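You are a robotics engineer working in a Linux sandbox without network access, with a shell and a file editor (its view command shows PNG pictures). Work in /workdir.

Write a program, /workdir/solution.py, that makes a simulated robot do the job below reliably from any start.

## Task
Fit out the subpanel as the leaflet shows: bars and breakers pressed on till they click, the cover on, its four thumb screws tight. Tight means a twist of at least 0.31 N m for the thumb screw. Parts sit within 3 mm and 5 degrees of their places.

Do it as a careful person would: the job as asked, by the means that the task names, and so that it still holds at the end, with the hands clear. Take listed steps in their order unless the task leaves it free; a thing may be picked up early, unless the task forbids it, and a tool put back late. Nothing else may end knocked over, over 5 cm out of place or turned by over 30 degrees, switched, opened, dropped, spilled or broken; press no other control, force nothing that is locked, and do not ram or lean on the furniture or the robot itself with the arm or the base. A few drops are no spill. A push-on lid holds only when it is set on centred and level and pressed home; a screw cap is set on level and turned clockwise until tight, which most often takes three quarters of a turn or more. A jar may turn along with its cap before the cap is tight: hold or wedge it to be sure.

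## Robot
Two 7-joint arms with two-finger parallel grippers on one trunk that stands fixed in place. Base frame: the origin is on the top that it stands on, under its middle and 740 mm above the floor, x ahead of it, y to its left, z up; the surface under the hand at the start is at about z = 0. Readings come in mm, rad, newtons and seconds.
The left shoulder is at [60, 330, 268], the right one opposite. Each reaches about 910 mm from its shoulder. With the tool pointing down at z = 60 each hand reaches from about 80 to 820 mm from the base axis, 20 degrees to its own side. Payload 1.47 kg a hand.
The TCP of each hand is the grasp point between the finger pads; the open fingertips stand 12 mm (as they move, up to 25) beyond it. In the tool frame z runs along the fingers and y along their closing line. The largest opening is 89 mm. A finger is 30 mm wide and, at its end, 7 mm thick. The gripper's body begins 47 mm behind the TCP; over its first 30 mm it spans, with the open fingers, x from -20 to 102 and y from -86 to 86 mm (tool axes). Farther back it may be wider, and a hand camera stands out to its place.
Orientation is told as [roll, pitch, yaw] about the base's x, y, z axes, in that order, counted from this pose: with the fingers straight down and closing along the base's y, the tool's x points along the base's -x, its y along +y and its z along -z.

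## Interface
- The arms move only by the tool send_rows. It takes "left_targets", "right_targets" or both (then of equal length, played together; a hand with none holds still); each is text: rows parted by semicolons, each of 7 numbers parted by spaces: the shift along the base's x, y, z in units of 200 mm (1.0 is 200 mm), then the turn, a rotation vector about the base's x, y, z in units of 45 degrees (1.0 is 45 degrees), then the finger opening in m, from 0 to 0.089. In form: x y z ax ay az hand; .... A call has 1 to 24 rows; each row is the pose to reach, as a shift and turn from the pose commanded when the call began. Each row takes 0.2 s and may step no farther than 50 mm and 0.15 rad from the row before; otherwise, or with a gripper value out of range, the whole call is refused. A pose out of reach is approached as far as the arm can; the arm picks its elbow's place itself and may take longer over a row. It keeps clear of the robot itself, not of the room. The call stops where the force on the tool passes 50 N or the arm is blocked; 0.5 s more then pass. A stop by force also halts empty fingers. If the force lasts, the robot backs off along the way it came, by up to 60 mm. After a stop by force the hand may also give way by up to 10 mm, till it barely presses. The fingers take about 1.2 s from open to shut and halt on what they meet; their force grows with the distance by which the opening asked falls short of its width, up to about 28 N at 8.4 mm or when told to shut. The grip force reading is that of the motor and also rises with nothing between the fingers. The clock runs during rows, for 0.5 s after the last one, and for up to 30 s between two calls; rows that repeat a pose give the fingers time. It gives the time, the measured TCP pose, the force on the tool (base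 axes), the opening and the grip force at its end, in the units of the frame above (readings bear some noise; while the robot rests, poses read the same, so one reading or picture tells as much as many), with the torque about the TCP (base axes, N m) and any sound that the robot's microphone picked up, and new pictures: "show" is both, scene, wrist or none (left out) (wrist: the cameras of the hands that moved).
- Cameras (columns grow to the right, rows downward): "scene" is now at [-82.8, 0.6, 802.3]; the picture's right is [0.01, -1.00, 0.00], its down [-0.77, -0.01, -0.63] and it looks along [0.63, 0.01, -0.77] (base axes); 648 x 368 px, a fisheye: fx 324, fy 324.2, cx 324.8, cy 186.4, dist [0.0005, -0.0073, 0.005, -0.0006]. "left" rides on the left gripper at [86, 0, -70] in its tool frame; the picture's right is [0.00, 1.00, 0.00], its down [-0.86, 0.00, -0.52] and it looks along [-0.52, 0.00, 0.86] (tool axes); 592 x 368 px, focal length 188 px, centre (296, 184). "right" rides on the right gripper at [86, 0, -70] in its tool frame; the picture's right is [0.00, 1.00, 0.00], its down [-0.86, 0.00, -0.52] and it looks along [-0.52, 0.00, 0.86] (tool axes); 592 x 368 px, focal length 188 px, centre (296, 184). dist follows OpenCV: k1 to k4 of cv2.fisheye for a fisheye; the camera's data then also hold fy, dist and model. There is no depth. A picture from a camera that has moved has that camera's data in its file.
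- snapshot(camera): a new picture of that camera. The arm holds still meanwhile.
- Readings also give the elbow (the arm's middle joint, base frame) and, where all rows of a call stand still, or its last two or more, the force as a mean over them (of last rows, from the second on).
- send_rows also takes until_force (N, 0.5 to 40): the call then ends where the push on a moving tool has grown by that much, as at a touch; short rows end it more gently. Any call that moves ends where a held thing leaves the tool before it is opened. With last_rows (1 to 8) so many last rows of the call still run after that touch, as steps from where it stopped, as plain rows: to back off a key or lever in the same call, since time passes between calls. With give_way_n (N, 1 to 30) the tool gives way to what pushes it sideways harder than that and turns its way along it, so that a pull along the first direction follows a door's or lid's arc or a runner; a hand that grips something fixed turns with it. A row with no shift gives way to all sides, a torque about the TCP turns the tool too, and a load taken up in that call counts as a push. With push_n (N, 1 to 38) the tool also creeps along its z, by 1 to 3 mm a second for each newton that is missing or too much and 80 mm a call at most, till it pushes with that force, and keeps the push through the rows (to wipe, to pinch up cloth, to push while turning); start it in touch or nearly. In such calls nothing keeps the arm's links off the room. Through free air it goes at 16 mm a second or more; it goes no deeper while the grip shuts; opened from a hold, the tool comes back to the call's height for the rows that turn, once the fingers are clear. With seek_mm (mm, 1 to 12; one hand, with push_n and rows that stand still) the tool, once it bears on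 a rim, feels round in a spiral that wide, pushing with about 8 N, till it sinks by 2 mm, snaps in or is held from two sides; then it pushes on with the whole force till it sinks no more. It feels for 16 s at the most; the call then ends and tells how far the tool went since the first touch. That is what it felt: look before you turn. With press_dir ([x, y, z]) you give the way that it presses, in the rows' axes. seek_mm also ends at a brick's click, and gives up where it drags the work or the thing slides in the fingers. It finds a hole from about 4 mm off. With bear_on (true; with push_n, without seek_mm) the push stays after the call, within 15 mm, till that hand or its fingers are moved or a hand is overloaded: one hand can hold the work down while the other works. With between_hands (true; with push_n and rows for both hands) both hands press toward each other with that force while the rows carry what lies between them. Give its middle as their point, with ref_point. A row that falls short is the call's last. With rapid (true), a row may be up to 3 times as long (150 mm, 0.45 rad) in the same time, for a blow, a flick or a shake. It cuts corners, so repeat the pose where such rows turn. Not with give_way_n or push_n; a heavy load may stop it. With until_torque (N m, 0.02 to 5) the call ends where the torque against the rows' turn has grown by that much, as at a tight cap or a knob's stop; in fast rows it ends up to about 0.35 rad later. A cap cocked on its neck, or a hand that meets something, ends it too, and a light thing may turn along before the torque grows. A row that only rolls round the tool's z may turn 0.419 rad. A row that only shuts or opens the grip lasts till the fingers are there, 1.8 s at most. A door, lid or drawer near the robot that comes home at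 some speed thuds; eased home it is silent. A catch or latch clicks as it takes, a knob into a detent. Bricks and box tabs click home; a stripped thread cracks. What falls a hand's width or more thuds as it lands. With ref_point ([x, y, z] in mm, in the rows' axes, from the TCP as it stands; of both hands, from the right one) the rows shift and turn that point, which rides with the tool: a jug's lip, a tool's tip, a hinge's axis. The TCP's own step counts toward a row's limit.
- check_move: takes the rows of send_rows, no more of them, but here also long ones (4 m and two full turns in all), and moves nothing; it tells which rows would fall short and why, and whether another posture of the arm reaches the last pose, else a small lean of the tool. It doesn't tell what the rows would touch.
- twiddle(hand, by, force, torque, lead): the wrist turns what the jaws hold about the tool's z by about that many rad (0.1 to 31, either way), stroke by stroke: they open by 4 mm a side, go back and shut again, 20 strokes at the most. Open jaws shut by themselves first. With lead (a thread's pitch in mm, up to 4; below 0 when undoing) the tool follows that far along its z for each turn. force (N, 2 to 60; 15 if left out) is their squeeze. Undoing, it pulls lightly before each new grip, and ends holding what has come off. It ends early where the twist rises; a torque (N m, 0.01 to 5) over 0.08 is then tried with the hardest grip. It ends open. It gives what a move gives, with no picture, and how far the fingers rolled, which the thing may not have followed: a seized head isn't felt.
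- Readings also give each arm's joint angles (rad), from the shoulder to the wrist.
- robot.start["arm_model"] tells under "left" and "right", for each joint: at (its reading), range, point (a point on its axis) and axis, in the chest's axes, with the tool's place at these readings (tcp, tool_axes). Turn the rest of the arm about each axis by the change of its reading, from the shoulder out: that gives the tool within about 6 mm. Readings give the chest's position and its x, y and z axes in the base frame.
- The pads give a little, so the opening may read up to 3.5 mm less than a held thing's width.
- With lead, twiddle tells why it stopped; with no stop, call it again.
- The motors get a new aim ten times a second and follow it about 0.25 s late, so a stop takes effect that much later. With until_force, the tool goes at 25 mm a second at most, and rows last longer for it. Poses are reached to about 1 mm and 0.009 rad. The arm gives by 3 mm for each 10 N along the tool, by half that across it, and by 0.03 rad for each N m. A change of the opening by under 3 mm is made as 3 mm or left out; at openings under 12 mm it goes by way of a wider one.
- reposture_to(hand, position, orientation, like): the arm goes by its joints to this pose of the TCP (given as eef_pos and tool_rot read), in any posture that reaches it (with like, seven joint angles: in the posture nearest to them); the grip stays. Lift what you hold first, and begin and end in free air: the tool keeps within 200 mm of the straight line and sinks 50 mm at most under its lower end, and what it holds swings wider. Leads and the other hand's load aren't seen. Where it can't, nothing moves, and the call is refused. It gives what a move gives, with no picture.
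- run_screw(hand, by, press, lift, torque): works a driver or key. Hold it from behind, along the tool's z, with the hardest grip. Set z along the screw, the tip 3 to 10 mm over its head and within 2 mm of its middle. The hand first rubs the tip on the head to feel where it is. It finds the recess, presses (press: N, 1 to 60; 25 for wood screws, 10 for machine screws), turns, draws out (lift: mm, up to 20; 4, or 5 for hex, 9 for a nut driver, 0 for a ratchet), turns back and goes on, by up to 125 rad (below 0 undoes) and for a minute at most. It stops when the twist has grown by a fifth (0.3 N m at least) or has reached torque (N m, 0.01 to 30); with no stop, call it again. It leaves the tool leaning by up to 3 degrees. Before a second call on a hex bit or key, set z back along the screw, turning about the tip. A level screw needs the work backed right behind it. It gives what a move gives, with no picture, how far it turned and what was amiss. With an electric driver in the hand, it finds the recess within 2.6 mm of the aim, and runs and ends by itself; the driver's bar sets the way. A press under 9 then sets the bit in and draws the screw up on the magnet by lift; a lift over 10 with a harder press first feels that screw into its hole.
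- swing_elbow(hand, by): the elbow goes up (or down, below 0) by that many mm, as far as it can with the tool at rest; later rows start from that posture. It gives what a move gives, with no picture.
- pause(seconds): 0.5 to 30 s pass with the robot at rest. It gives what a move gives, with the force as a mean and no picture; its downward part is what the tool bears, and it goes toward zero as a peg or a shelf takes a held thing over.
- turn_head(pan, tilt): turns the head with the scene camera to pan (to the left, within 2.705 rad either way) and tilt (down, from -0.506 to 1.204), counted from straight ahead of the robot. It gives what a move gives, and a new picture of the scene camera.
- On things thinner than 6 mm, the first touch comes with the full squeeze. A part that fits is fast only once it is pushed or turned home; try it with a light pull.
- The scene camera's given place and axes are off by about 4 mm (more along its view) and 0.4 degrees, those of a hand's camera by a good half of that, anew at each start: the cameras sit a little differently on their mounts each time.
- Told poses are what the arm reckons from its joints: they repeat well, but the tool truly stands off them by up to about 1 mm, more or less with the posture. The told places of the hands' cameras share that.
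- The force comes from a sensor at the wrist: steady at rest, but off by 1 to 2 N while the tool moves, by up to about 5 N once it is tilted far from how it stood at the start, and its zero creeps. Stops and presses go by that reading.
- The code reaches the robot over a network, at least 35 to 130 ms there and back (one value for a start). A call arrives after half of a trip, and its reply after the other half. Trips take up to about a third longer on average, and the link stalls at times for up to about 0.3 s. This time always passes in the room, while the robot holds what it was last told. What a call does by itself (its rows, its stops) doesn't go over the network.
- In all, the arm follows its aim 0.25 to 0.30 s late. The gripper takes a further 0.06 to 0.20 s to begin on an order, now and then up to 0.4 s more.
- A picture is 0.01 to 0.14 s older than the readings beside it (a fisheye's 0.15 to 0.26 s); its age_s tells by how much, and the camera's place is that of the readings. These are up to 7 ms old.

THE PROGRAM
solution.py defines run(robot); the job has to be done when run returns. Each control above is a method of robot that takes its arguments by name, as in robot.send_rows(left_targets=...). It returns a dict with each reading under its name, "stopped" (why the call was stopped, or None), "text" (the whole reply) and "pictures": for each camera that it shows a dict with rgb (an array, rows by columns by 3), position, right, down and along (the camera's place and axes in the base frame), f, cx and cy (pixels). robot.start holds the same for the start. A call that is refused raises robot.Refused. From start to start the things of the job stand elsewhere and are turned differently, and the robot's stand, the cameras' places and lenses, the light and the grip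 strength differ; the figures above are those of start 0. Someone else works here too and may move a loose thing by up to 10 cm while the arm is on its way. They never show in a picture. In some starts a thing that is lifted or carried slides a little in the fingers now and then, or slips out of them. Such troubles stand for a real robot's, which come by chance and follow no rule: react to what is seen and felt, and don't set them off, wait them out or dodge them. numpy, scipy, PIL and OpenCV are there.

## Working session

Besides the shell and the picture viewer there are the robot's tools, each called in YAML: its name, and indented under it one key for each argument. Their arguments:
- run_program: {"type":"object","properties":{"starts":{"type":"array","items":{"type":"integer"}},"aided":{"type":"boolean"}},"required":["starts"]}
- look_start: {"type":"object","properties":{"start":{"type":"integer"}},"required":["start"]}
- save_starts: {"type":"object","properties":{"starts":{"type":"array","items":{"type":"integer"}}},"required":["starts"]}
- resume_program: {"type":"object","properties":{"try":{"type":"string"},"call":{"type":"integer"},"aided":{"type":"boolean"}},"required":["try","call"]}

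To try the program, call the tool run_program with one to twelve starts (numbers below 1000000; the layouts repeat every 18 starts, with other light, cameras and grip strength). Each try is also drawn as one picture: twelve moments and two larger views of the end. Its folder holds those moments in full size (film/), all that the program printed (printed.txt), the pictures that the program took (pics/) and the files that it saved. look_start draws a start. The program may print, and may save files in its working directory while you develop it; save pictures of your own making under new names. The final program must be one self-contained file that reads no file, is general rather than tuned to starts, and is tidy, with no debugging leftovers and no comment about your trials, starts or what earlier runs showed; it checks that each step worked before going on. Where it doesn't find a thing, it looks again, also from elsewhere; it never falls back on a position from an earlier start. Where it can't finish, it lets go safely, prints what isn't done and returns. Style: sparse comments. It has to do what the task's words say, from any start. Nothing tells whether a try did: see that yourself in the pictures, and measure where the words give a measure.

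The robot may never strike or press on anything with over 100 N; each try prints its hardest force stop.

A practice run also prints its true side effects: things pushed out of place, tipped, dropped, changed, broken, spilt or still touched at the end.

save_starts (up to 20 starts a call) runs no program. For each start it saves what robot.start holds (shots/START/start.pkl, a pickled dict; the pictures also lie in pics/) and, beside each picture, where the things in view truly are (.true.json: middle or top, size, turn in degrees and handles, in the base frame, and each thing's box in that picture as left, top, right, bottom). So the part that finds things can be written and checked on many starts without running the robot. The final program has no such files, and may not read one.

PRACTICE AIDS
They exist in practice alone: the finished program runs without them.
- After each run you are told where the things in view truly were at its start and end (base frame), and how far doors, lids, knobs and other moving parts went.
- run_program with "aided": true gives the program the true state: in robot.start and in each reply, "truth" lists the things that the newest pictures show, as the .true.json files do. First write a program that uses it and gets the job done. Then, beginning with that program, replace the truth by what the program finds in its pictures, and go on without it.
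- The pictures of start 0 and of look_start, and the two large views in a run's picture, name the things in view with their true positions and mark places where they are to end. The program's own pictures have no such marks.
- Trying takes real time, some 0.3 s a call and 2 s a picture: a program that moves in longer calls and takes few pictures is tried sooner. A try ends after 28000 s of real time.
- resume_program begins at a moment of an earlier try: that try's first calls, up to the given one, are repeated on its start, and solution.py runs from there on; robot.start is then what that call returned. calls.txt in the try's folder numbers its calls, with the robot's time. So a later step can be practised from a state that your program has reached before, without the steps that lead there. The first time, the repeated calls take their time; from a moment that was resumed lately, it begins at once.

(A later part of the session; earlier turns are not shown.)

run_program:
  starts: [0]

```text
start 0: the program ran to its end; ended at 86 s after 51 calls; force stops 0; side effects: none; picture: runs/010_start0/film.png
truly, at the start (base frame, mm): dead front cover middle [501.0, -486.0, 38.0], turned -6.0 degrees; double breaker middle [401.0, 296.0, 51.0], turned 90.0 degrees; plug-on breaker middle [517.0, 101.0, 51.0], turned 90.0 degrees; plug-on breaker middle [516.0, 317.0, 51.0], turned 90.0 degrees; plug-on breaker middle [402.0, 100.0, 51.0], turned 90.0 degrees; plug-on breaker middle [516.0, 155.0, 51.0], turned 90.0 degrees; plug-on breaker middle [401.0, 163.0, 51.0], turned 90.0 degrees; plug-on breaker middle [516.0, 263.0, 51.0], turned 90.0 degrees; plug-on breaker middle [516.0, 209.0, 51.0], turned 90.0 degrees; plug-on breaker middle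 [401.0, 226.0, 51.0], turned 90.0 degrees; neutral bar middle [678.0, 320.0, 23.0], turned 43.0 degrees; ground bar middle [653.0, 145.0, 24.0], turned 90.0 degrees; thumb screw middle [602.0, 119.0, 21.0], turned 90.0 degrees; thumb screw middle [668.0, 63.0, 14.0], turned -50.0 degrees; thumb screw middle [601.0, 239.0, 21.0], turned 90.0 degrees; thumb screw middle [687.0, 238.0, 9.0], turned 52.0 degrees
truly, at the end (base frame, mm): dead front cover middle [501.0, -486.0, 38.0], turned -6.0 degrees; double breaker middle [401.0, 296.0, 51.0], turned 90.0 degrees; plug-on breaker middle [517.0, 101.0, 51.0], turned 90.0 degrees; plug-on breaker middle [516.0, 317.0, 51.0], turned 90.0 degrees; plug-on breaker middle [402.0, 100.0, 51.0], turned 90.0 degrees; plug-on breaker middle [516.0, 155.0, 51.0], turned 90.0 degrees; plug-on breaker middle [401.0, 163.0, 51.0], turned 90.0 degrees; plug-on breaker middle [516.0, 263.0, 51.0], turned 90.0 degrees; plug-on breaker middle [516.0, 209.0, 51.0], turned 90.0 degrees; plug-on breaker middle [401.0, 226.0, 51.0], turned 90.0 degrees; neutral bar middle [678.0, 320.0, 23.0], turned 43.0 degrees; ground bar middle [653.0, 145.0, 24.0], turned 90.0 degrees; thumb screw middle [602.0, 119.0, 21.0], turned 90.0 degrees; breaker board middle [511.0, 209.0, 9.0], turned 90.0 degrees; cover rest middle [476.0, -441.0, 10.0], turned 86.0 degrees; subpanel box middle [498.0, -120.0, 28.0], turned 90.0 degrees
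[  5.39  -0.69   6.07 114.02  59.82  67.72  76.32] (array([446.14, 251.45, 497.18]), np.float64(59.80409024180436), np.float64(67.69163503595213), np.float64(76.25884354830147))
90 65 [-0.   -0.91 -0.42] pred [516. 617. 231.] 50.0 91.0 -145.0 0.9351808011562017
every row is in reach
   got [ -24.   48.  -11.   89.   56.   96. -148.] [286.3, 441.1, 426.1]
270 65 [ 0.    0.91 -0.42] pred [512. 281. 278.] 70.0 74.0 141.0 0.908847461952241
every row is in reach
   got [ 46.  37. -46. 116. -49.  56. 131.] [230.9, 207.0, 478.9]
90 -25 [ 0.    0.42 -0.91] pred [492. 346. 308.] 37.0 45.0 -64.0 0.6904354036220407
every row is in reach
   got [ 23.  23. -26. 120. -24.  41. -73.] [216.1, 289.9, 518.9]
40 65 [-0.69 -0.58 -0.42] pred [614. 560. 241.] 18.0 117.0 -164.0 1.0587893651874698
every row is in reach
   got [ -17.   59.  -10.   67.   23.  119. -168.] [324.1, 418.0, 373.8]
130 65 [ 0.58 -0.69 -0.42] pred [441. 544. 232.] 86.0 63.0 -147.0 0.9457516209484417
every row is in reach
   got [ -15.   33.  -16.  118.   91.   71. -147.] [252.0, 395.0, 486.0]
180 45 [ 0.71 -0.   -0.71] pred [442. 347. 301.] 100.0 7.0 -107.0 1.2434969079645453
every row is in reach
   got [   9.   15.  -15.  126.  131.    9. -133.] [187.0, 323.9, 537.1]
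left hand would fall short: row 1 (row 1: the arm is stretched; short by 273.0 mm and 0.0 rad; no clear posture reaches the last pose from here)
```

```bash
cd /workdir && wc -l src/*.py dev/*.py
```

```text
   96 src/a_geom.py
   95 src/b_shape.py
  127 src/c_models.py
  189 src/d_view.py
  239 src/e_find.py
  153 src/f_hand.py
   18 dev/a.py
   31 dev/ba.py
   48 dev/base.py
   17 dev/c1.py
   11 dev/c2.py
   34 dev/c3.py
   17 dev/c4.py
   31 dev/c5.py
   14 dev/c6.py
    9 dev/crop.py
    9 dev/data.py
   20 dev/dbg.py
    9 dev/e1.py
   24 dev/e2.py
   40 dev/e3.py
   16 dev/leaf.py
   26 dev/m1.py
   32 dev/m2.py
   44 dev/m3.py
   34 dev/meas.py
   11 dev/mont.py
   12 dev/ortho.py
   45 dev/t1.py
   45 dev/t2.py
   23 dev/t3.py
   23 dev/t4.py
   39 dev/tri.py
   23 dev/util.py
 1604 total
```

```bash
cd /workdir && cat src/a_geom.py src/b_shape.py src/c_models.py
```

```text
"""Fits out the subpanel: bars, breakers, cover and thumb screws, in the leaflet's order."""
import itertools
from functools import cached_property
from typing import NamedTuple

import cv2
import numpy as np
from scipy.spatial.transform import Rotation

X, Y, Z = np.eye(3)
DEG = np.pi / 180


# ---------------------------------------------------------------- frames (4x4, mm)

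def frame(at=(0, 0, 0), turn=None):
    T = np.eye(4)
    T[:3, 3] = at
    if turn is not None:
        T[:3, :3] = Rotation.from_rotvec(np.array(turn, float)).as_matrix()
    return T


def shift(x=0.0, y=0.0, z=0.0):
    return frame((x, y, z))


def spin(axis, degrees):
    return frame(turn=np.asarray(axis, float) * degrees * DEG)


def inv(T):
    out = np.eye(4)
    out[:3, :3] = T[:3, :3].T
    out[:3, 3] = -T[:3, :3].T @ T[:3, 3]
    return out


def apply(T, points):
    return np.asarray(points, float) @ T[:3, :3].T + T[:3, 3]


def unit(v):
    v = np.asarray(v, float)
    return v / np.maximum(np.linalg.norm(v, axis=-1, keepdims=True), 1e-9)


def norm(v):
    return float(np.linalg.norm(v))


def rotvec(T):
    return Rotation.from_matrix(T[:3, :3]).as_rotvec()


def heading(v):
    return np.arctan2(v[1], v[0]) / DEG


def angle(u, v):
    return np.arccos(np.clip(unit(u) @ unit(v), -1, 1)) / DEG


def wrap(degrees, period=360):
    return (degrees + period / 2) % period - period / 2


def about(T, point, turn):
    """T turned by the frame `turn` about a point of the room."""
    return frame(point) @ turn @ frame(-np.asarray(point, float)) @ T


def axes(at, y, z):
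    T = frame(at)
    z = unit(z)
    y = unit(y - z * (y @ z))
    T[:3, :3] = np.column_stack([np.cross(y, z), y, z])
    return T


def pointing_down(at, yaw=0.0):
    return frame(at) @ spin(Z, yaw) @ spin(Y, 180)


def tip_reach(opening):
    """How far the fingertips stand beyond the TCP."""
    return float(np.interp(opening, [0, 12, 25, 44, 60, 75, 89], [24.4, 25.2, 25.3, 23.9, 21.2, 17.3, 12.3]))


def ramp(x, low, high):
    return np.clip((x - low) / (high - low), 0, 1)


def corners(low, high):
    return np.array(list(itertools.product(*zip(low, high))), float)


# ---------------------------------------------------------------- shapes

class Shape:
    """Convex solids and drawn lines, with points along their edges."""

    def __init__(self, step=3.0):
        self.step = step
        self.solids = []
        self.hulls = []
        self.balls = np.zeros((0, 4))
        self.rows = np.zeros((0, 17))

    def line(self, a, b, one=Z, other=Z, sharp=True, dark=(0, 0, 0), weight=1.0):
        """An edge between two faces; `dark` points to its darker side, where that is known."""
        a, b = np.array(a, float), np.array(b, float)
        n = max(1, int(norm(b - a) / self.step + 0.37))
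        points = a + (np.arange(n)[:, None] + 0.5) / n * (b - a)
        rest = np.concatenate([unit(b - a), one, other, dark, [sharp, weight]])
        self.rows = np.vstack([self.rows, np.hstack([points, np.tile(rest, (n, 1))])])

    def hole(self, x, y, z, radius, sides=12, weight=1.0, normal=Z):
        ring = np.column_stack([circle(x, y, radius / np.cos(np.pi / sides), sides), np.full(sides, z)])
        for a, b in zip(ring, np.roll(ring, -1, 0)):
            self.line(a, b, normal, normal, dark=unit([x, y, z] - (a + b) / 2), weight=weight)

    def prism(self, outline, z0, z1, smooth=False, place=np.eye(4), edges="top side foot", weight=1.0):
        outline = np.array(outline, float)
        low = apply(place, np.column_stack([outline, np.full(len(outline), z0)]))
        high = apply(place, np.column_stack([outline, np.full(len(outline), z1)]))
        up = place[:3, 2]
        sides = unit(np.cross(np.roll(low, -1, 0) - low, up))
        normals = np.vstack([sides, up, -up])
        self.solids.append((normals, (normals * np.vstack([low, high[:1], low[:1]])).sum(1)))
        self.hulls.append(np.vstack([low, high]))
        middle = self.hulls[-1].mean(0)
        self.balls = np.vstack([self.balls, [*middle, np.linalg.norm(self.hulls[-1] - middle, axis=1).max()]])
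        for i, side in enumerate(sides):
            j = (i + 1) % len(sides)
            if "top" in edges:
                self.line(high[i], high[j], side, up, weight=weight)
            if "foot" in edges:
                self.line(low[i], low[j], side, -up, weight=weight)
            if "side" in edges:
                self.line(low[j], high[j], side, sides[j], sharp=not smooth, weight=weight)

    def block(self, low, high, **more):
        (x0, y0, z0), (x1, y1, z1) = low, high
        self.prism([(x0, y0), (x1, y0), (x1, y1), (x0, y1)], z0, z1, **more)

    def rod(self, x, y, radius, z0, z1, sides=16, **more):
        self.prism(circle(x, y, radius * (1 + (np.pi / sides) ** 2 / 3), sides), z0, z1, smooth=True, **more)

    def holds(self, points, margin=0.0):
        return np.any([(points @ normals.T < offsets + margin).all(1) for normals, offsets in self.solids], 0)

    def hides(self, eye, points, margin=0.0):
        """Which points lie behind or inside a solid, seen from `eye`; all in the shape's frame."""
        hidden = np.zeros(len(points), bool)
        far = np.linalg.norm(eye - points, axis=1)
        rays = (eye - points) / far[:, None]
        to_eye = eye - self.balls[:, :3]
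        passing = (to_eye ** 2).sum(1) - (rays @ to_eye.T) ** 2 < (self.balls[:, 3] + margin) ** 2
        for k in np.flatnonzero(passing.any(0)):
            (normals, offsets), some = self.solids[k], passing[:, k]
            rate = rays[some] @ normals.T
            t = (offsets + margin - points[some] @ normals.T) / np.where(rate == 0, 1e-12, rate)
            hidden[some] |= np.where(rate < 0, t, 0).max(1).clip(0) < np.minimum(np.where(rate >= 0, t, 1e9).min(1), far[some])
        return hidden

    def seen(self, eye):
        """The edge points that show from `eye`."""
        rays = unit(eye - self.rows[:, :3])
        one, other = (rays * self.rows[:, 6:9]).sum(1), (rays * self.rows[:, 9:12]).sum(1)
        shown = (one * other < 0) | ((one > 0.05) & (other > 0.05) & (self.rows[:, 15] > 0))
        index = np.flatnonzero(shown)
        return index[~self.hides(eye, self.rows[index, :3] + 0.3 * rays[index], -0.15)]

    @cached_property
    def points(self):
        return np.vstack(self.hulls)

    def middle(self, T):
        return apply(T, (self.points.min(0) + self.points.max(0)) / 2)


def circle(x, y, radius, sides):
    a = np.arange(sides) * 2 * np.pi / sides
    return np.column_stack([x + radius * np.cos(a), y + radius * np.sin(a)])



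def resting(shape, turn):
    """The shape turned that way and standing on z = 0."""
    return shift(z=-apply(turn, shape.points)[:, 2].min()) @ turn

# ---------------------------------------------------------------- the kit

BOARD_TOP = 18.0
BOARD_HALF = np.array([163.0, 128.0])
BOARD_HOLES = [(90.0, y) for y in (-90.0, -30.0, 30.0, 90.0)]
BOX_TOP = 55.4
BOX_HALF = np.array([100.0, 165.0])
SCREW_HOLES = [(83.0, -148.0), (-83.0, -148.0), (83.0, 148.0), (-83.0, 148.0)]
SLOT_PITCH = 25.4
SLOT_FLOOR = 12.4
BAR_SEAT = 29.6
BAR_PLACES = {"silver": (-72.0, 45.0), "copper": (74.0, -45.0)}
BREAKER_TOP = 55.6
SHANK = 11.0
COVER_THICK = 2.5
HANDLE = np.array([61.5, 45.5, 35.0])

# The leaflet's steps 3 to 5: colour and slot number (the double breaker spans slots 1 and 2).
BREAKER_STEPS = [("white", 7), ("white", 4), ("green", 1.5),
                 ("red", 3), ("red", 5), ("red", 9),
                 ("blue", 6), ("blue", 8), ("blue", 10)]


def dark_outline(shape, first):
    """Marks the edges from row `first` on as the outline of something dark."""
    rows = shape.rows[first:]
    rows[:, 12:15] = -unit(rows[:, 6:9] + rows[:, 9:12])
    rows[:, 15] = 0


def box_shape(rim):
    s = Shape(4)
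    for x, y in SCREW_HOLES:
        s.hole(x, y, BOX_TOP, 2.75, weight=2)
        a, b = np.sign([x, y])
        s.block(*np.sort([(69 * a, 134 * b, 4), (97 * a, 162 * b, BOX_TOP)], 0), edges="")
        if rim:
            s.line((69 * a, 134 * b, BOX_TOP), (69 * a, 160 * b, BOX_TOP))
            s.line((69 * a, 134 * b, BOX_TOP), (95 * a, 134 * b, BOX_TOP))
    for a in (1, -1):
        s.block(*np.sort([(97 * a, -162, 0), (99.7 * a, 162, BOX_TOP)], 0), edges="")
        s.block(*np.sort([(-97, 162 * a, 0), (97, 164.6 * a, BOX_TOP)], 0), edges="")
        if rim:
            s.line((99.7 * a, -160, BOX_TOP), (99.7 * a, 160, BOX_TOP), a * X, Z, sharp=False, weight=0.3)
            s.line((-95, 164.6 * a, BOX_TOP), (95, 164.6 * a, BOX_TOP), a * Y, Z, sharp=False, weight=0.3)
    first = len(s.rows)
    for (x, y), end in itertools.product(BAR_PLACES.values(), (-36, 36)):
        s.rod(x, y + end, 6.7, 4.4, BAR_SEAT)
    s.block((-40.7, -130.7, 4.4), (40.7, 130.7, SLOT_FLOOR), edges="foot", weight=0.5)
    for a in (1, -1):
        s.block(*np.sort([(38.5 * a, -130.7, SLOT_FLOOR), (40.7 * a, 130.7, 20)], 0), edges="")
        s.line((40.7 * a, -130, 20), (40.7 * a, 130, 20), a * X, Z, weight=0.5)
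        s.line((-38, 130.7 * a, SLOT_FLOOR), (38, 130.7 * a, SLOT_FLOOR), a * Y, Z, weight=0.5)
    dark_outline(s, first)
    return s


def breaker_shape(wide):
    s = Shape(2.5)
    s.block((-36.5, -10.2 - wide, 0), (36.5, 10.2 + wide, 11), edges="side foot")
    s.block((-36.6, -12.2 - wide, 11), (36.6, 12.2 + wide, 39.8), edges="top side foot")
    dark_outline(s, 0)
    s.block((-21.8, -12.2 - wide, 39.8), (21.8, 12.2 + wide, BREAKER_TOP), weight=1.5)
    first = len(s.rows)
    s.block((2.4, -5.6 - wide, BREAKER_TOP), (8.6, 5.6 + wide, 64.5), weight=1.5)
    dark_outline(s, first)
    return s


def bar_shape(holes=True):
    s = Shape(2.5)
    s.block((-5.9, -45.8, 0), (5.9, 45.8, 11.6))
    if not holes:
        return s
    for y in (-36, 36):
        s.hole(0, y, 11.6, 2.7, 8)
        s.hole(0, y, 0, 2.7, 8, normal=-Z)
    for y in np.arange(-27, 28, 9):
        first = len(s.rows)
        s.hole(0, y, 12.1, 2.95, 8, weight=0.5)
        s.rows[first:, 12:15] = 0
    return s


def screw_shape():
    s = Shape(2.5)
    s.rod(0, 0, 12.55, 15.7, 26.8, sides=24)
    s.rod(0, 0, 11.0, 26.8, 28.2, sides=24, edges="top")
    s.rod(0, 0, 5.8, 11, 15.7, edges="side foot")
    dark_outline(s, 0)
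    s.rod(0, 0, 2.5, 0, 11, sides=10, edges="side foot")
    return s


def cover_shape():
    s = Shape(6)
    for low, high in (((-100, -165), (-23, 165)), ((23, -165), (100, 165)), ((-23, -165), (23, -128)), ((-23, 128), (23, 165))):
        s.block((*low, 0), (*high, COVER_THICK), edges="")
    for x, y in ((100, 165), (23, 128)):
        ring = [(x, y, COVER_THICK), (-x, y, COVER_THICK), (-x, -y, COVER_THICK), (x, -y, COVER_THICK)]
        for i in range(4):
            s.line(ring[i - 1], ring[i])
    first = len(s.rows)
    for x, y in SCREW_HOLES:
        s.hole(x, y, COVER_THICK, 3.1)
    s.rows[first:, 12:15] = 0
    for a in (1, -1):
        s.rod(0, 0, 4, -HANDLE[1], HANDLE[1], place=shift(a * HANDLE[0], 0, HANDLE[2]) @ spin(X, 90), edges="", sides=8)
        for b in (1, -1):
            s.rod(a * HANDLE[0], b * HANDLE[1], 4, COVER_THICK, HANDLE[2], edges="", sides=8)
    return s


def board_shape():
    s = Shape(8)
    s.block((*-BOARD_HALF, 0), (*BOARD_HALF, BOARD_TOP - 0.3), edges="top")
    for x, y in BOARD_HOLES:
        s.hole(x, y, BOARD_TOP - 0.3, 2.8, 8)
    return s


BOX_MARKS, BOX, COVER, BOARD, BARE_BAR = box_shape(False), box_shape(True), cover_shape(), board_shape(), bar_shape(False)
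COLOURS = ("green", "red", "blue", "white")
SHAPES = {colour: breaker_shape(12.6 if colour == "green" else 0.0) for colour in COLOURS}
SHAPES |= {metal: bar_shape() for metal in BAR_PLACES} | {"screw": screw_shape()}
```

```bash
cd /workdir && cat src/d_view.py src/f_hand.py
```

```text
# ---------------------------------------------------------------- pictures

LENS_DOUBT = np.array([3, 3, 5, 0.008, 0.008, 0.008, 0.012, 0.02, 1.5, 1.5])


class View:
    """A hand camera's picture, with that camera's errors (place, axes, focal length, bulge, centre) and colour gains."""

    def __init__(self, picture, tool, opening, lens, gain):
        self.rgb = np.ascontiguousarray(picture["rgb"])
        self.img = cv2.GaussianBlur(self.rgb.astype(np.float32), (0, 0), 0.6)
        self.vivid = (2 * self.img - self.img.mean(2, keepdims=True))
        self.told = axes(picture["position"], np.array(picture["down"], float), picture["along"])
        self.f = picture["f"]
        self.centre = np.array([picture["cx"], picture["cy"]]) - 0.5
        self.size = self.rgb.shape[:2]
        self.tool, self.opening, self.lens, self.gain = tool, opening, lens, gain
        self.free = self.beside_gripper()

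    def camera(self, lens=None):
        lens = self.lens if lens is None else lens
        return self.told @ frame(lens[:3], lens[3:6])

    @property
    def eye(self):
        return self.camera()[:3, 3]

    def project(self, points, lens=None):
        lens = self.lens if lens is None else lens
        q = apply(inv(self.camera(lens)), points)
        flat = q[..., :2] / np.maximum(q[..., 2:], 5.0)
        bulge = 1 + lens[6] + lens[7] * np.minimum((flat ** 2).sum(-1, keepdims=True), 4)
        return self.centre + lens[8:10] + self.f * flat * bulge

    def rays(self, pixels):
        seen = (np.asarray(pixels, float) - self.centre - self.lens[8:10]) / self.f
        flat = seen
        for _ in range(4):
            flat = seen / (1 + self.lens[6] + self.lens[7] * (flat ** 2).sum(-1, keepdims=True))
        return unit(np.concatenate([flat, np.ones_like(flat[..., :1])], -1) @ self.camera()[:3, :3].T)

    def on_level(self, pixels, z):
        rays = self.rays(pixels)
        return self.eye + rays * ((z - self.eye[2]) / np.minimum(rays[..., 2:], -0.05))

    def beside_gripper(self):
        free = np.ones(self.size, np.uint8)
        tip, half = tip_reach(self.opening), self.opening / 2
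        pad = corners((-16, half - 1, tip - 60), (16, half + 6, tip + 1))
        back = corners((-12, half, tip - 60), (12, half + 13, tip - 4))
        link = np.vstack([corners((-16, half, tip - 62), (16, half + 21, tip - 42)),
                          corners((-16, 10, -60), (16, 72 + half / 3, -46))])
        for part, side in itertools.product((pad, back, link), (1, -1)):
            outline = self.project(apply(self.tool, part * [1, side, 1]))
            cv2.fillConvexPoly(free, cv2.convexHull(np.round(outline).astype(np.int32)), 0)
        free[305:] = 0
        free[:2] = free[:, :2] = free[:, -2:] = 0
        return free

    def at(self, image, pixels):
        p = np.asarray(pixels, np.float32)
        flat = p.reshape(-1, 2)
        rows = -(-len(flat) // 1000)
        grid = np.resize(flat, (max(rows, 1), 1000, 2)) if len(flat) else np.zeros((1, 1, 2), np.float32)
        values = cv2.remap(image, grid, None, cv2.INTER_LINEAR, borderMode=cv2.BORDER_CONSTANT)
        return values.reshape((-1,) + image.shape[2:])[:len(flat)].reshape(p.shape[:-1] + image.shape[2:])

    def shows(self, points):
        return self.at(self.free, self.project(points)) > 0

    def colours(self, points):
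        return self.at(self.img, self.project(points)) * self.gain

    def outline(self, shape, T, others):
        """The shape's edge points that show here: indices, pixels, directions, normals and the darker side."""
        index = shape.seen(apply(inv(T), self.eye))
        points = apply(T, shape.rows[index, :3])
        keep = self.shows(points)
        for other, place in others:
            back = inv(place)
            keep[keep] = ~other.hides(apply(back, self.eye), apply(back, points[keep]), -0.5)
        index, points = index[keep], points[keep]
        pixels, ahead, dark = self.project(points + 0.1 * np.array([0 * points, shape.rows[index, 3:6], shape.rows[index, 12:15]]) @ T[:3, :3].T)
        along = unit(ahead - pixels)
        normal = along[:, ::-1] * [1, -1]
        return index, pixels, along, normal, ((dark - pixels) * normal).sum(1)

    @cached_property
    def bank(self):
        """Edge strength by direction: sixteen ways toward the darker side, then the same for either side."""
        root = 40 * np.sqrt(self.vivid.clip(-100) + 200)
        gx, gy = (cv2.Sobel(root, cv2.CV_32F, *order, scale=1 / 8) for order in ((1, 0), (0, 1)))
        xx, xy, yy, sx, sy = (a.mean(2) for a in (gx * gx, gx * gy, gy * gy, gx, gy))
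        either, falling = [], []
        for a in np.arange(8) * np.pi / 8:
            c, s = np.float32([np.cos(a), np.sin(a)])
            power = (c * c * xx + 2 * c * s * xy + s * s * yy).clip(0)
            strength = ramp(np.sqrt(power), 2, 12) * (power / (xx + yy + 0.01)) ** 2
            either.append(strength - 0.7 * cv2.blur(strength, (9, 9)))
            falling.append(c * sx + s * sy < 0)
        signed = [np.where(down == way, e, np.minimum(e, 0)) for way in (True, False) for e, down in zip(either, falling)]
        return (np.array(signed + either + either) * 127).astype(np.int8)

    def edges(self, shape, T, reach, others=()):
        """Pairs the shape's edge points with the picture's edges: indices, pixels, normals, strengths."""
        index, pixels, along, normal, darker = self.outline(shape, T, others)
        steps = np.arange(-np.ceil(reach) - 1, np.ceil(reach) + 1.1, 0.5)
        line = pixels[:, None] + steps[:, None] * normal[:, None]
        profile = sum(self.at(self.vivid, line + k * along[:, None]) for k in (-1, 0, 1)) / 3
        change = (profile[:, 2:] - profile[:, :-2]) / np.sqrt(0.5 + (profile[:, 2:] + profile[:, :-2]).mean(2, keepdims=True) / 400)
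        strength = np.sqrt((change ** 2).mean(2))
        strength[change.sum(2) * darker[:, None] > 1e-6] *= 0.1
        a, b, c = strength[:, :-2], strength[:, 1:-1], strength[:, 2:]
        steps = steps[2:-2]
        merit = np.where((b >= a) & (b > c), b, 0) * np.exp(-0.5 * (steps / (0.7 * reach)) ** 2)
        k, n = merit.argmax(1), np.arange(len(index))
        a, b, c = a[n, k], b[n, k], c[n, k]
        offset = steps[k] + 0.25 * np.clip((a - c) / np.minimum(a - 2 * b + c, -1e-6), -1, 1)
        return index, pixels + offset[:, None] * normal, normal, np.where(merit[n, k] > 0, b, 0)


class Fit(NamedTuple):
    pose: np.ndarray
    match: float
    evidence: float


def align(shape, T, views, span, others=()):
    """Slides a shape over a level grid, `span` mm each way, to where most of its edges find an edge."""
    grid = np.arange(-span, span + 0.1, max(1.5, span / 10))
    slides = np.array(list(itertools.product(grid, grid)))
    total, count = np.zeros(len(slides)), 1e-6
    for view in views:
        index, pixels, _, normal, darker = view.outline(shape, T, others)
        way = normal * np.where(darker < 0, -1, 1)[:, None]
        layer = np.round(np.arctan2(way[:, 1], way[:, 0]) * 8 / np.pi).astype(int) % 16 + 16 * (abs(darker) < 1e-6)
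        points = apply(T, shape.rows[index, :3])
        moved = pixels + np.tensordot(slides, view.project(points + np.eye(2, 3)[:, None]) - pixels, 1)
        u, v = ((moved[..., k] + 0.5).astype(int).clip(0, view.size[1 - k] - 1) for k in (0, 1))
        total += view.bank[layer, v, u] @ shape.rows[index, 16] / 127
        count += shape.rows[index, 16].sum()
    return Fit(shift(*slides[total.argmax()]) @ T, total.max() / count, total.max() - 0.15 * count)


def free_pose(start, dofs):
    """Poses near `start`: shifts x, y, z along the room's axes and turns a, b, c about them, u, v, w about its own."""
    def pose(values):
        v = dict.fromkeys("xyzabcuvw", 0.0) | dict(zip(dofs, values))
        T = about(start, start[:3, 3], frame(turn=np.array([v["a"], v["b"], v["c"]]) / 40))
        return shift(v["x"], v["y"], v["z"]) @ T @ frame(turn=np.array([v["u"], v["v"], v["w"]]) / 40)
    return pose


def fit(shape, start, views, dofs="xyzabc", reaches=(5, 3, 2, 1.5, 1.5), others=(), lens=None, hold=0.05):
    """Moves a shape till its edges lie on the pictures' edges; `match` is the share of edges that then agree.

    With `lens`, the camera's errors are solved for as well, in place."""
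    pose = free_pose(start, dofs)
    n = len(dofs)
    x = np.zeros(n) if lens is None else np.concatenate([np.zeros(n), lens / LENS_DOUBT])
    stiffness = np.concatenate([np.ones(n) * hold, np.full(len(x) - n, 3.0)])

    def misses(x, pairs):
        T = pose(x[:n])
        errors = None if lens is None else x[n:] * LENS_DOUBT
        return np.concatenate([((view.project(apply(T, shape.rows[index, :3]), errors) - pixels) * normal).sum(1)
                               for view, (index, pixels, normal, _) in zip(views, pairs)])

    for reach in reaches:
        pairs = [view.edges(shape, pose(x[:n]), reach, others) for view in views]
        strength = np.concatenate([pair[3] for pair in pairs])
        if len(strength) < 8:
            return Fit(start, 0.0, 0.0)
        weight = np.concatenate([shape.rows[pair[0], 16] for pair in pairs])
        trust = weight * np.clip((strength - 2) / 12, 0, 1)
        r = misses(x, pairs)
        if len(x):
            J = np.column_stack([(misses(x + d, pairs) - r) / 0.01 for d in 0.01 * np.eye(len(x))])
            dx = np.zeros(len(x))
            for scale in (0.6, 0.4, 0.3):
                w = trust / (1 + ((r + J @ dx) / (scale * reach)) ** 2) ** 2
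                dx = -np.linalg.solve(J.T @ (J * w[:, None]) + np.diag(stiffness), J.T @ (w * r) + stiffness * x)
            x, r = x + dx, r + J @ dx
        if lens is not None:
            lens[:] = x[n:] * LENS_DOUBT
    match = float((trust * np.exp(-0.5 * (r / 0.7) ** 2)).sum() / weight.sum())
    return Fit(pose(x[:n]), match, (match - 0.4) * weight.sum())



# ---------------------------------------------------------------- hands

UPPER_ARM, FOREARM, FOREARM_KINK, WRIST_OFFSET, TOOL_LENGTH = 297.7, 351.2, 12.75 * DEG, 76.0, 246.8


class Trouble(Exception):
    """A step did not go as planned."""


def lean_and_yaw(T):
    """The tool's lean from straight down, as a rotation vector, and its yaw."""
    lean = unit(np.cross(-Z, T[:3, 2])) * angle(-Z, T[:3, 2]) * DEG
    return lean, heading(-(frame(turn=-lean) @ T)[:3, 0])


def dot(a, b):
    return (a * b).sum(-1)


class Hand:
    def __init__(self, robot, name, shared):
        self.robot, self.name, self.shared = robot, name, shared
        self.side = 1 if name == "left" else -1
        self.shoulder = np.array([60.0, 330.0 * self.side, 268.0])
        self.lens, self.gain = np.zeros(len(LENS_DOUBT)), np.ones(3)
        self.asked = 89.0
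        self.heard = ""

    def call(self, control, **arguments):
        try:
            reply = getattr(self.robot, control)(**arguments)
        except self.robot.Refused as why:
            raise Trouble(f"{control} was refused: {why}")
        self.shared.update(reply)
        self.heard += "".join(line for line in reply["text"].splitlines() if line.startswith("heard"))
        return reply

    @property
    def pose(self):
        turn = Rotation.from_euler("xyz", self.shared[self.name + "_tool_rot"]).as_rotvec()
        return frame(self.shared[self.name + "_eef_pos"], turn) @ spin(Y, 180)

    @property
    def at(self):
        return self.pose[:3, 3]

    @property
    def opening(self):
        return self.shared[self.name + "_opening"]

    @property
    def force(self):
        return np.array(self.shared[self.name + "_ft_force"], float)

    @property
    def torque(self):
        return np.array(self.shared[self.name + "_torque"], float)

    def posture(self, poses):
        """For tool poses, with the elbow up: the wrist's place, and its roll, bend and twist in degrees."""
        x, z = poses[..., :3, 0], poses[..., :3, 2]
        wrist = foot = poses[..., :3, 3] - TOOL_LENGTH * z
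        for _ in range(6):
            way = wrist - self.shoulder
            far, out = np.linalg.norm(way, axis=-1), unit(way * [1, 1, 0])
            sag = np.arccos(np.clip((far ** 2 + FOREARM ** 2 - UPPER_ARM ** 2) / (2 * far * FOREARM), -1, 1))
            rise = (np.arcsin(way[..., 2] / far) - sag - FOREARM_KINK)[..., None]
            forearm = out * np.cos(rise) + Z * np.sin(rise)
            offset = unit(forearm - z * dot(forearm, z)[..., None])
            wrist = foot - WRIST_OFFSET * offset
        roll = np.arccos(dot(unit(np.cross(forearm, z)), np.cross(Z, out)).clip(-1, 1))
        twist = np.arctan2(dot(np.cross(x, offset), z), dot(x, offset))
        return wrist, roll / DEG, np.arccos(dot(forearm, z).clip(-1, 1)) / DEG, self.side * twist / DEG

    def strain(self, poses):
        """Above 1 where the arm or the wrist would be near a limit."""
        wrist, roll, bend, twist = self.posture(poses)
        far = np.linalg.norm(wrist - self.shoulder, axis=-1)
        return np.max([far / 628, 270 / far, roll / 105, abs(bend - 82) / 60, abs(twist) / 155], 0)

    def path(self, start, end, step=40.0, turn=0.14):
        """Poses from `start` to `end`, turning the way round that the wrist allows."""
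        (lean0, yaw0), (lean1, yaw1) = lean_and_yaw(start), lean_and_yaw(end)
        way = end[:3, 3] - start[:3, 3]
        now = self.shared[self.name + "_joint angles"][6] / DEG
        paths = []
        for yaw in wrap(yaw1 - yaw0) + np.array([0, -360, 360]):
            swing = abs(yaw) * DEG + 1.1 * norm(lean1 - lean0)
            n = int(max(1, np.ceil(norm(way) / step), np.ceil(swing / turn)))
            poses = np.array([frame(start[:3, 3] + s * way, lean0 + s * (lean1 - lean0)) @ pointing_down((0, 0, 0), yaw0 + s * yaw)
                              for s in np.arange(n + 1) / n])
            twist = np.unwrap(self.posture(poses)[3], period=360)
            if abs(twist[-1] - twist[0] + now + wrap(twist[0] - now)) <= 180:
                paths.append(poses)
        if not paths:
            raise Trouble(f"the {self.name} wrist cannot turn that way")
        return paths[0]

    def rows(self, steps, opening=None, **options):
        """Sends (shift, rotation vector) pairs; tells why the call was stopped, if it was."""
        self.asked = self.asked if opening is None else float(np.clip(opening, 0, 89))
        text = ";".join(" ".join(f"{v:.6f}" for v in (*np.array(d) / 200, *np.array(w) / (45 * DEG), self.asked / 1000))
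                        for d, w in steps)
        return self.call("send_rows", **{self.name + "_targets": text}, **options)["stopped"]

    def follow(self, path, opening=None, **options):
        for first in range(0, len(path) - 1, 20):
            base = path[first]
            steps = [(P[:3, 3] - base[:3, 3], rotvec(P @ inv(base))) for P in path[first + 1:first + 21]]
            stopped = self.rows(steps, opening, **options)
            if stopped:
                return stopped
        return None

    def go(self, T, opening=None, within=None, step=40.0):
        """A move through free air; `within` (mm) asks for corrections till the hand is that near."""
        stopped = self.follow(self.path(self.pose, T, step), opening)
        for _ in range(4):
            way, turn = T[:3, 3] - self.at, rotvec(T @ inv(self.pose))
            if stopped or (norm(way) < (within or 3) and norm(turn) < (0.011 if within else 0.03)):
                break
            if norm(way) > 3 or norm(turn) > 0.03:
                stopped = self.follow(self.path(self.pose, T, 20))
            else:
                stopped = self.rows([(0.6 * way, turn * (0.6 if norm(turn) > 0.008 else 0))])
        if stopped:
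            raise Trouble(f"the {self.name} hand was stopped: {stopped}")
        if norm(self.at - T[:3, 3]) > 4 or norm(rotvec(self.pose @ inv(T))) > 0.04:
            raise Trouble(f"the {self.name} hand does not get to {np.round(T[:3, 3])}")

    def unwind(self):
        """Takes the arm to its waiting place, with the elbow up and the wrist in the middle of its range."""
        if self.at[2] < 320:
            self.slide((0, 0, 330 - self.at[2]), 40)
        self.call("reposture_to", hand=self.name, position=[450, 330 * self.side, 330], orientation=[0, 0, np.pi],
                  like=[0, -0.1, 0, 1.85, 0, 1.4, 0])

    def slide(self, way, step=25.0, opening=None, **options):
        """A straight shift from the commanded pose."""
        n = int(np.clip(np.ceil(norm(way) / step), 1, 24))
        return self.rows([(np.array(way, float) * (i + 1) / n, (0, 0, 0)) for i in range(n)], opening, **options)

    def grip(self, opening):
        self.rows([((0, 0, 0), (0, 0, 0))], opening)

    def rest(self, seconds=0.5):
        self.call("pause", seconds=seconds)

    def look(self):
        picture = self.call("snapshot", camera=self.name)["pictures"][self.name]
        return View(picture, self.pose, self.opening, self.lens, self.gain)
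```

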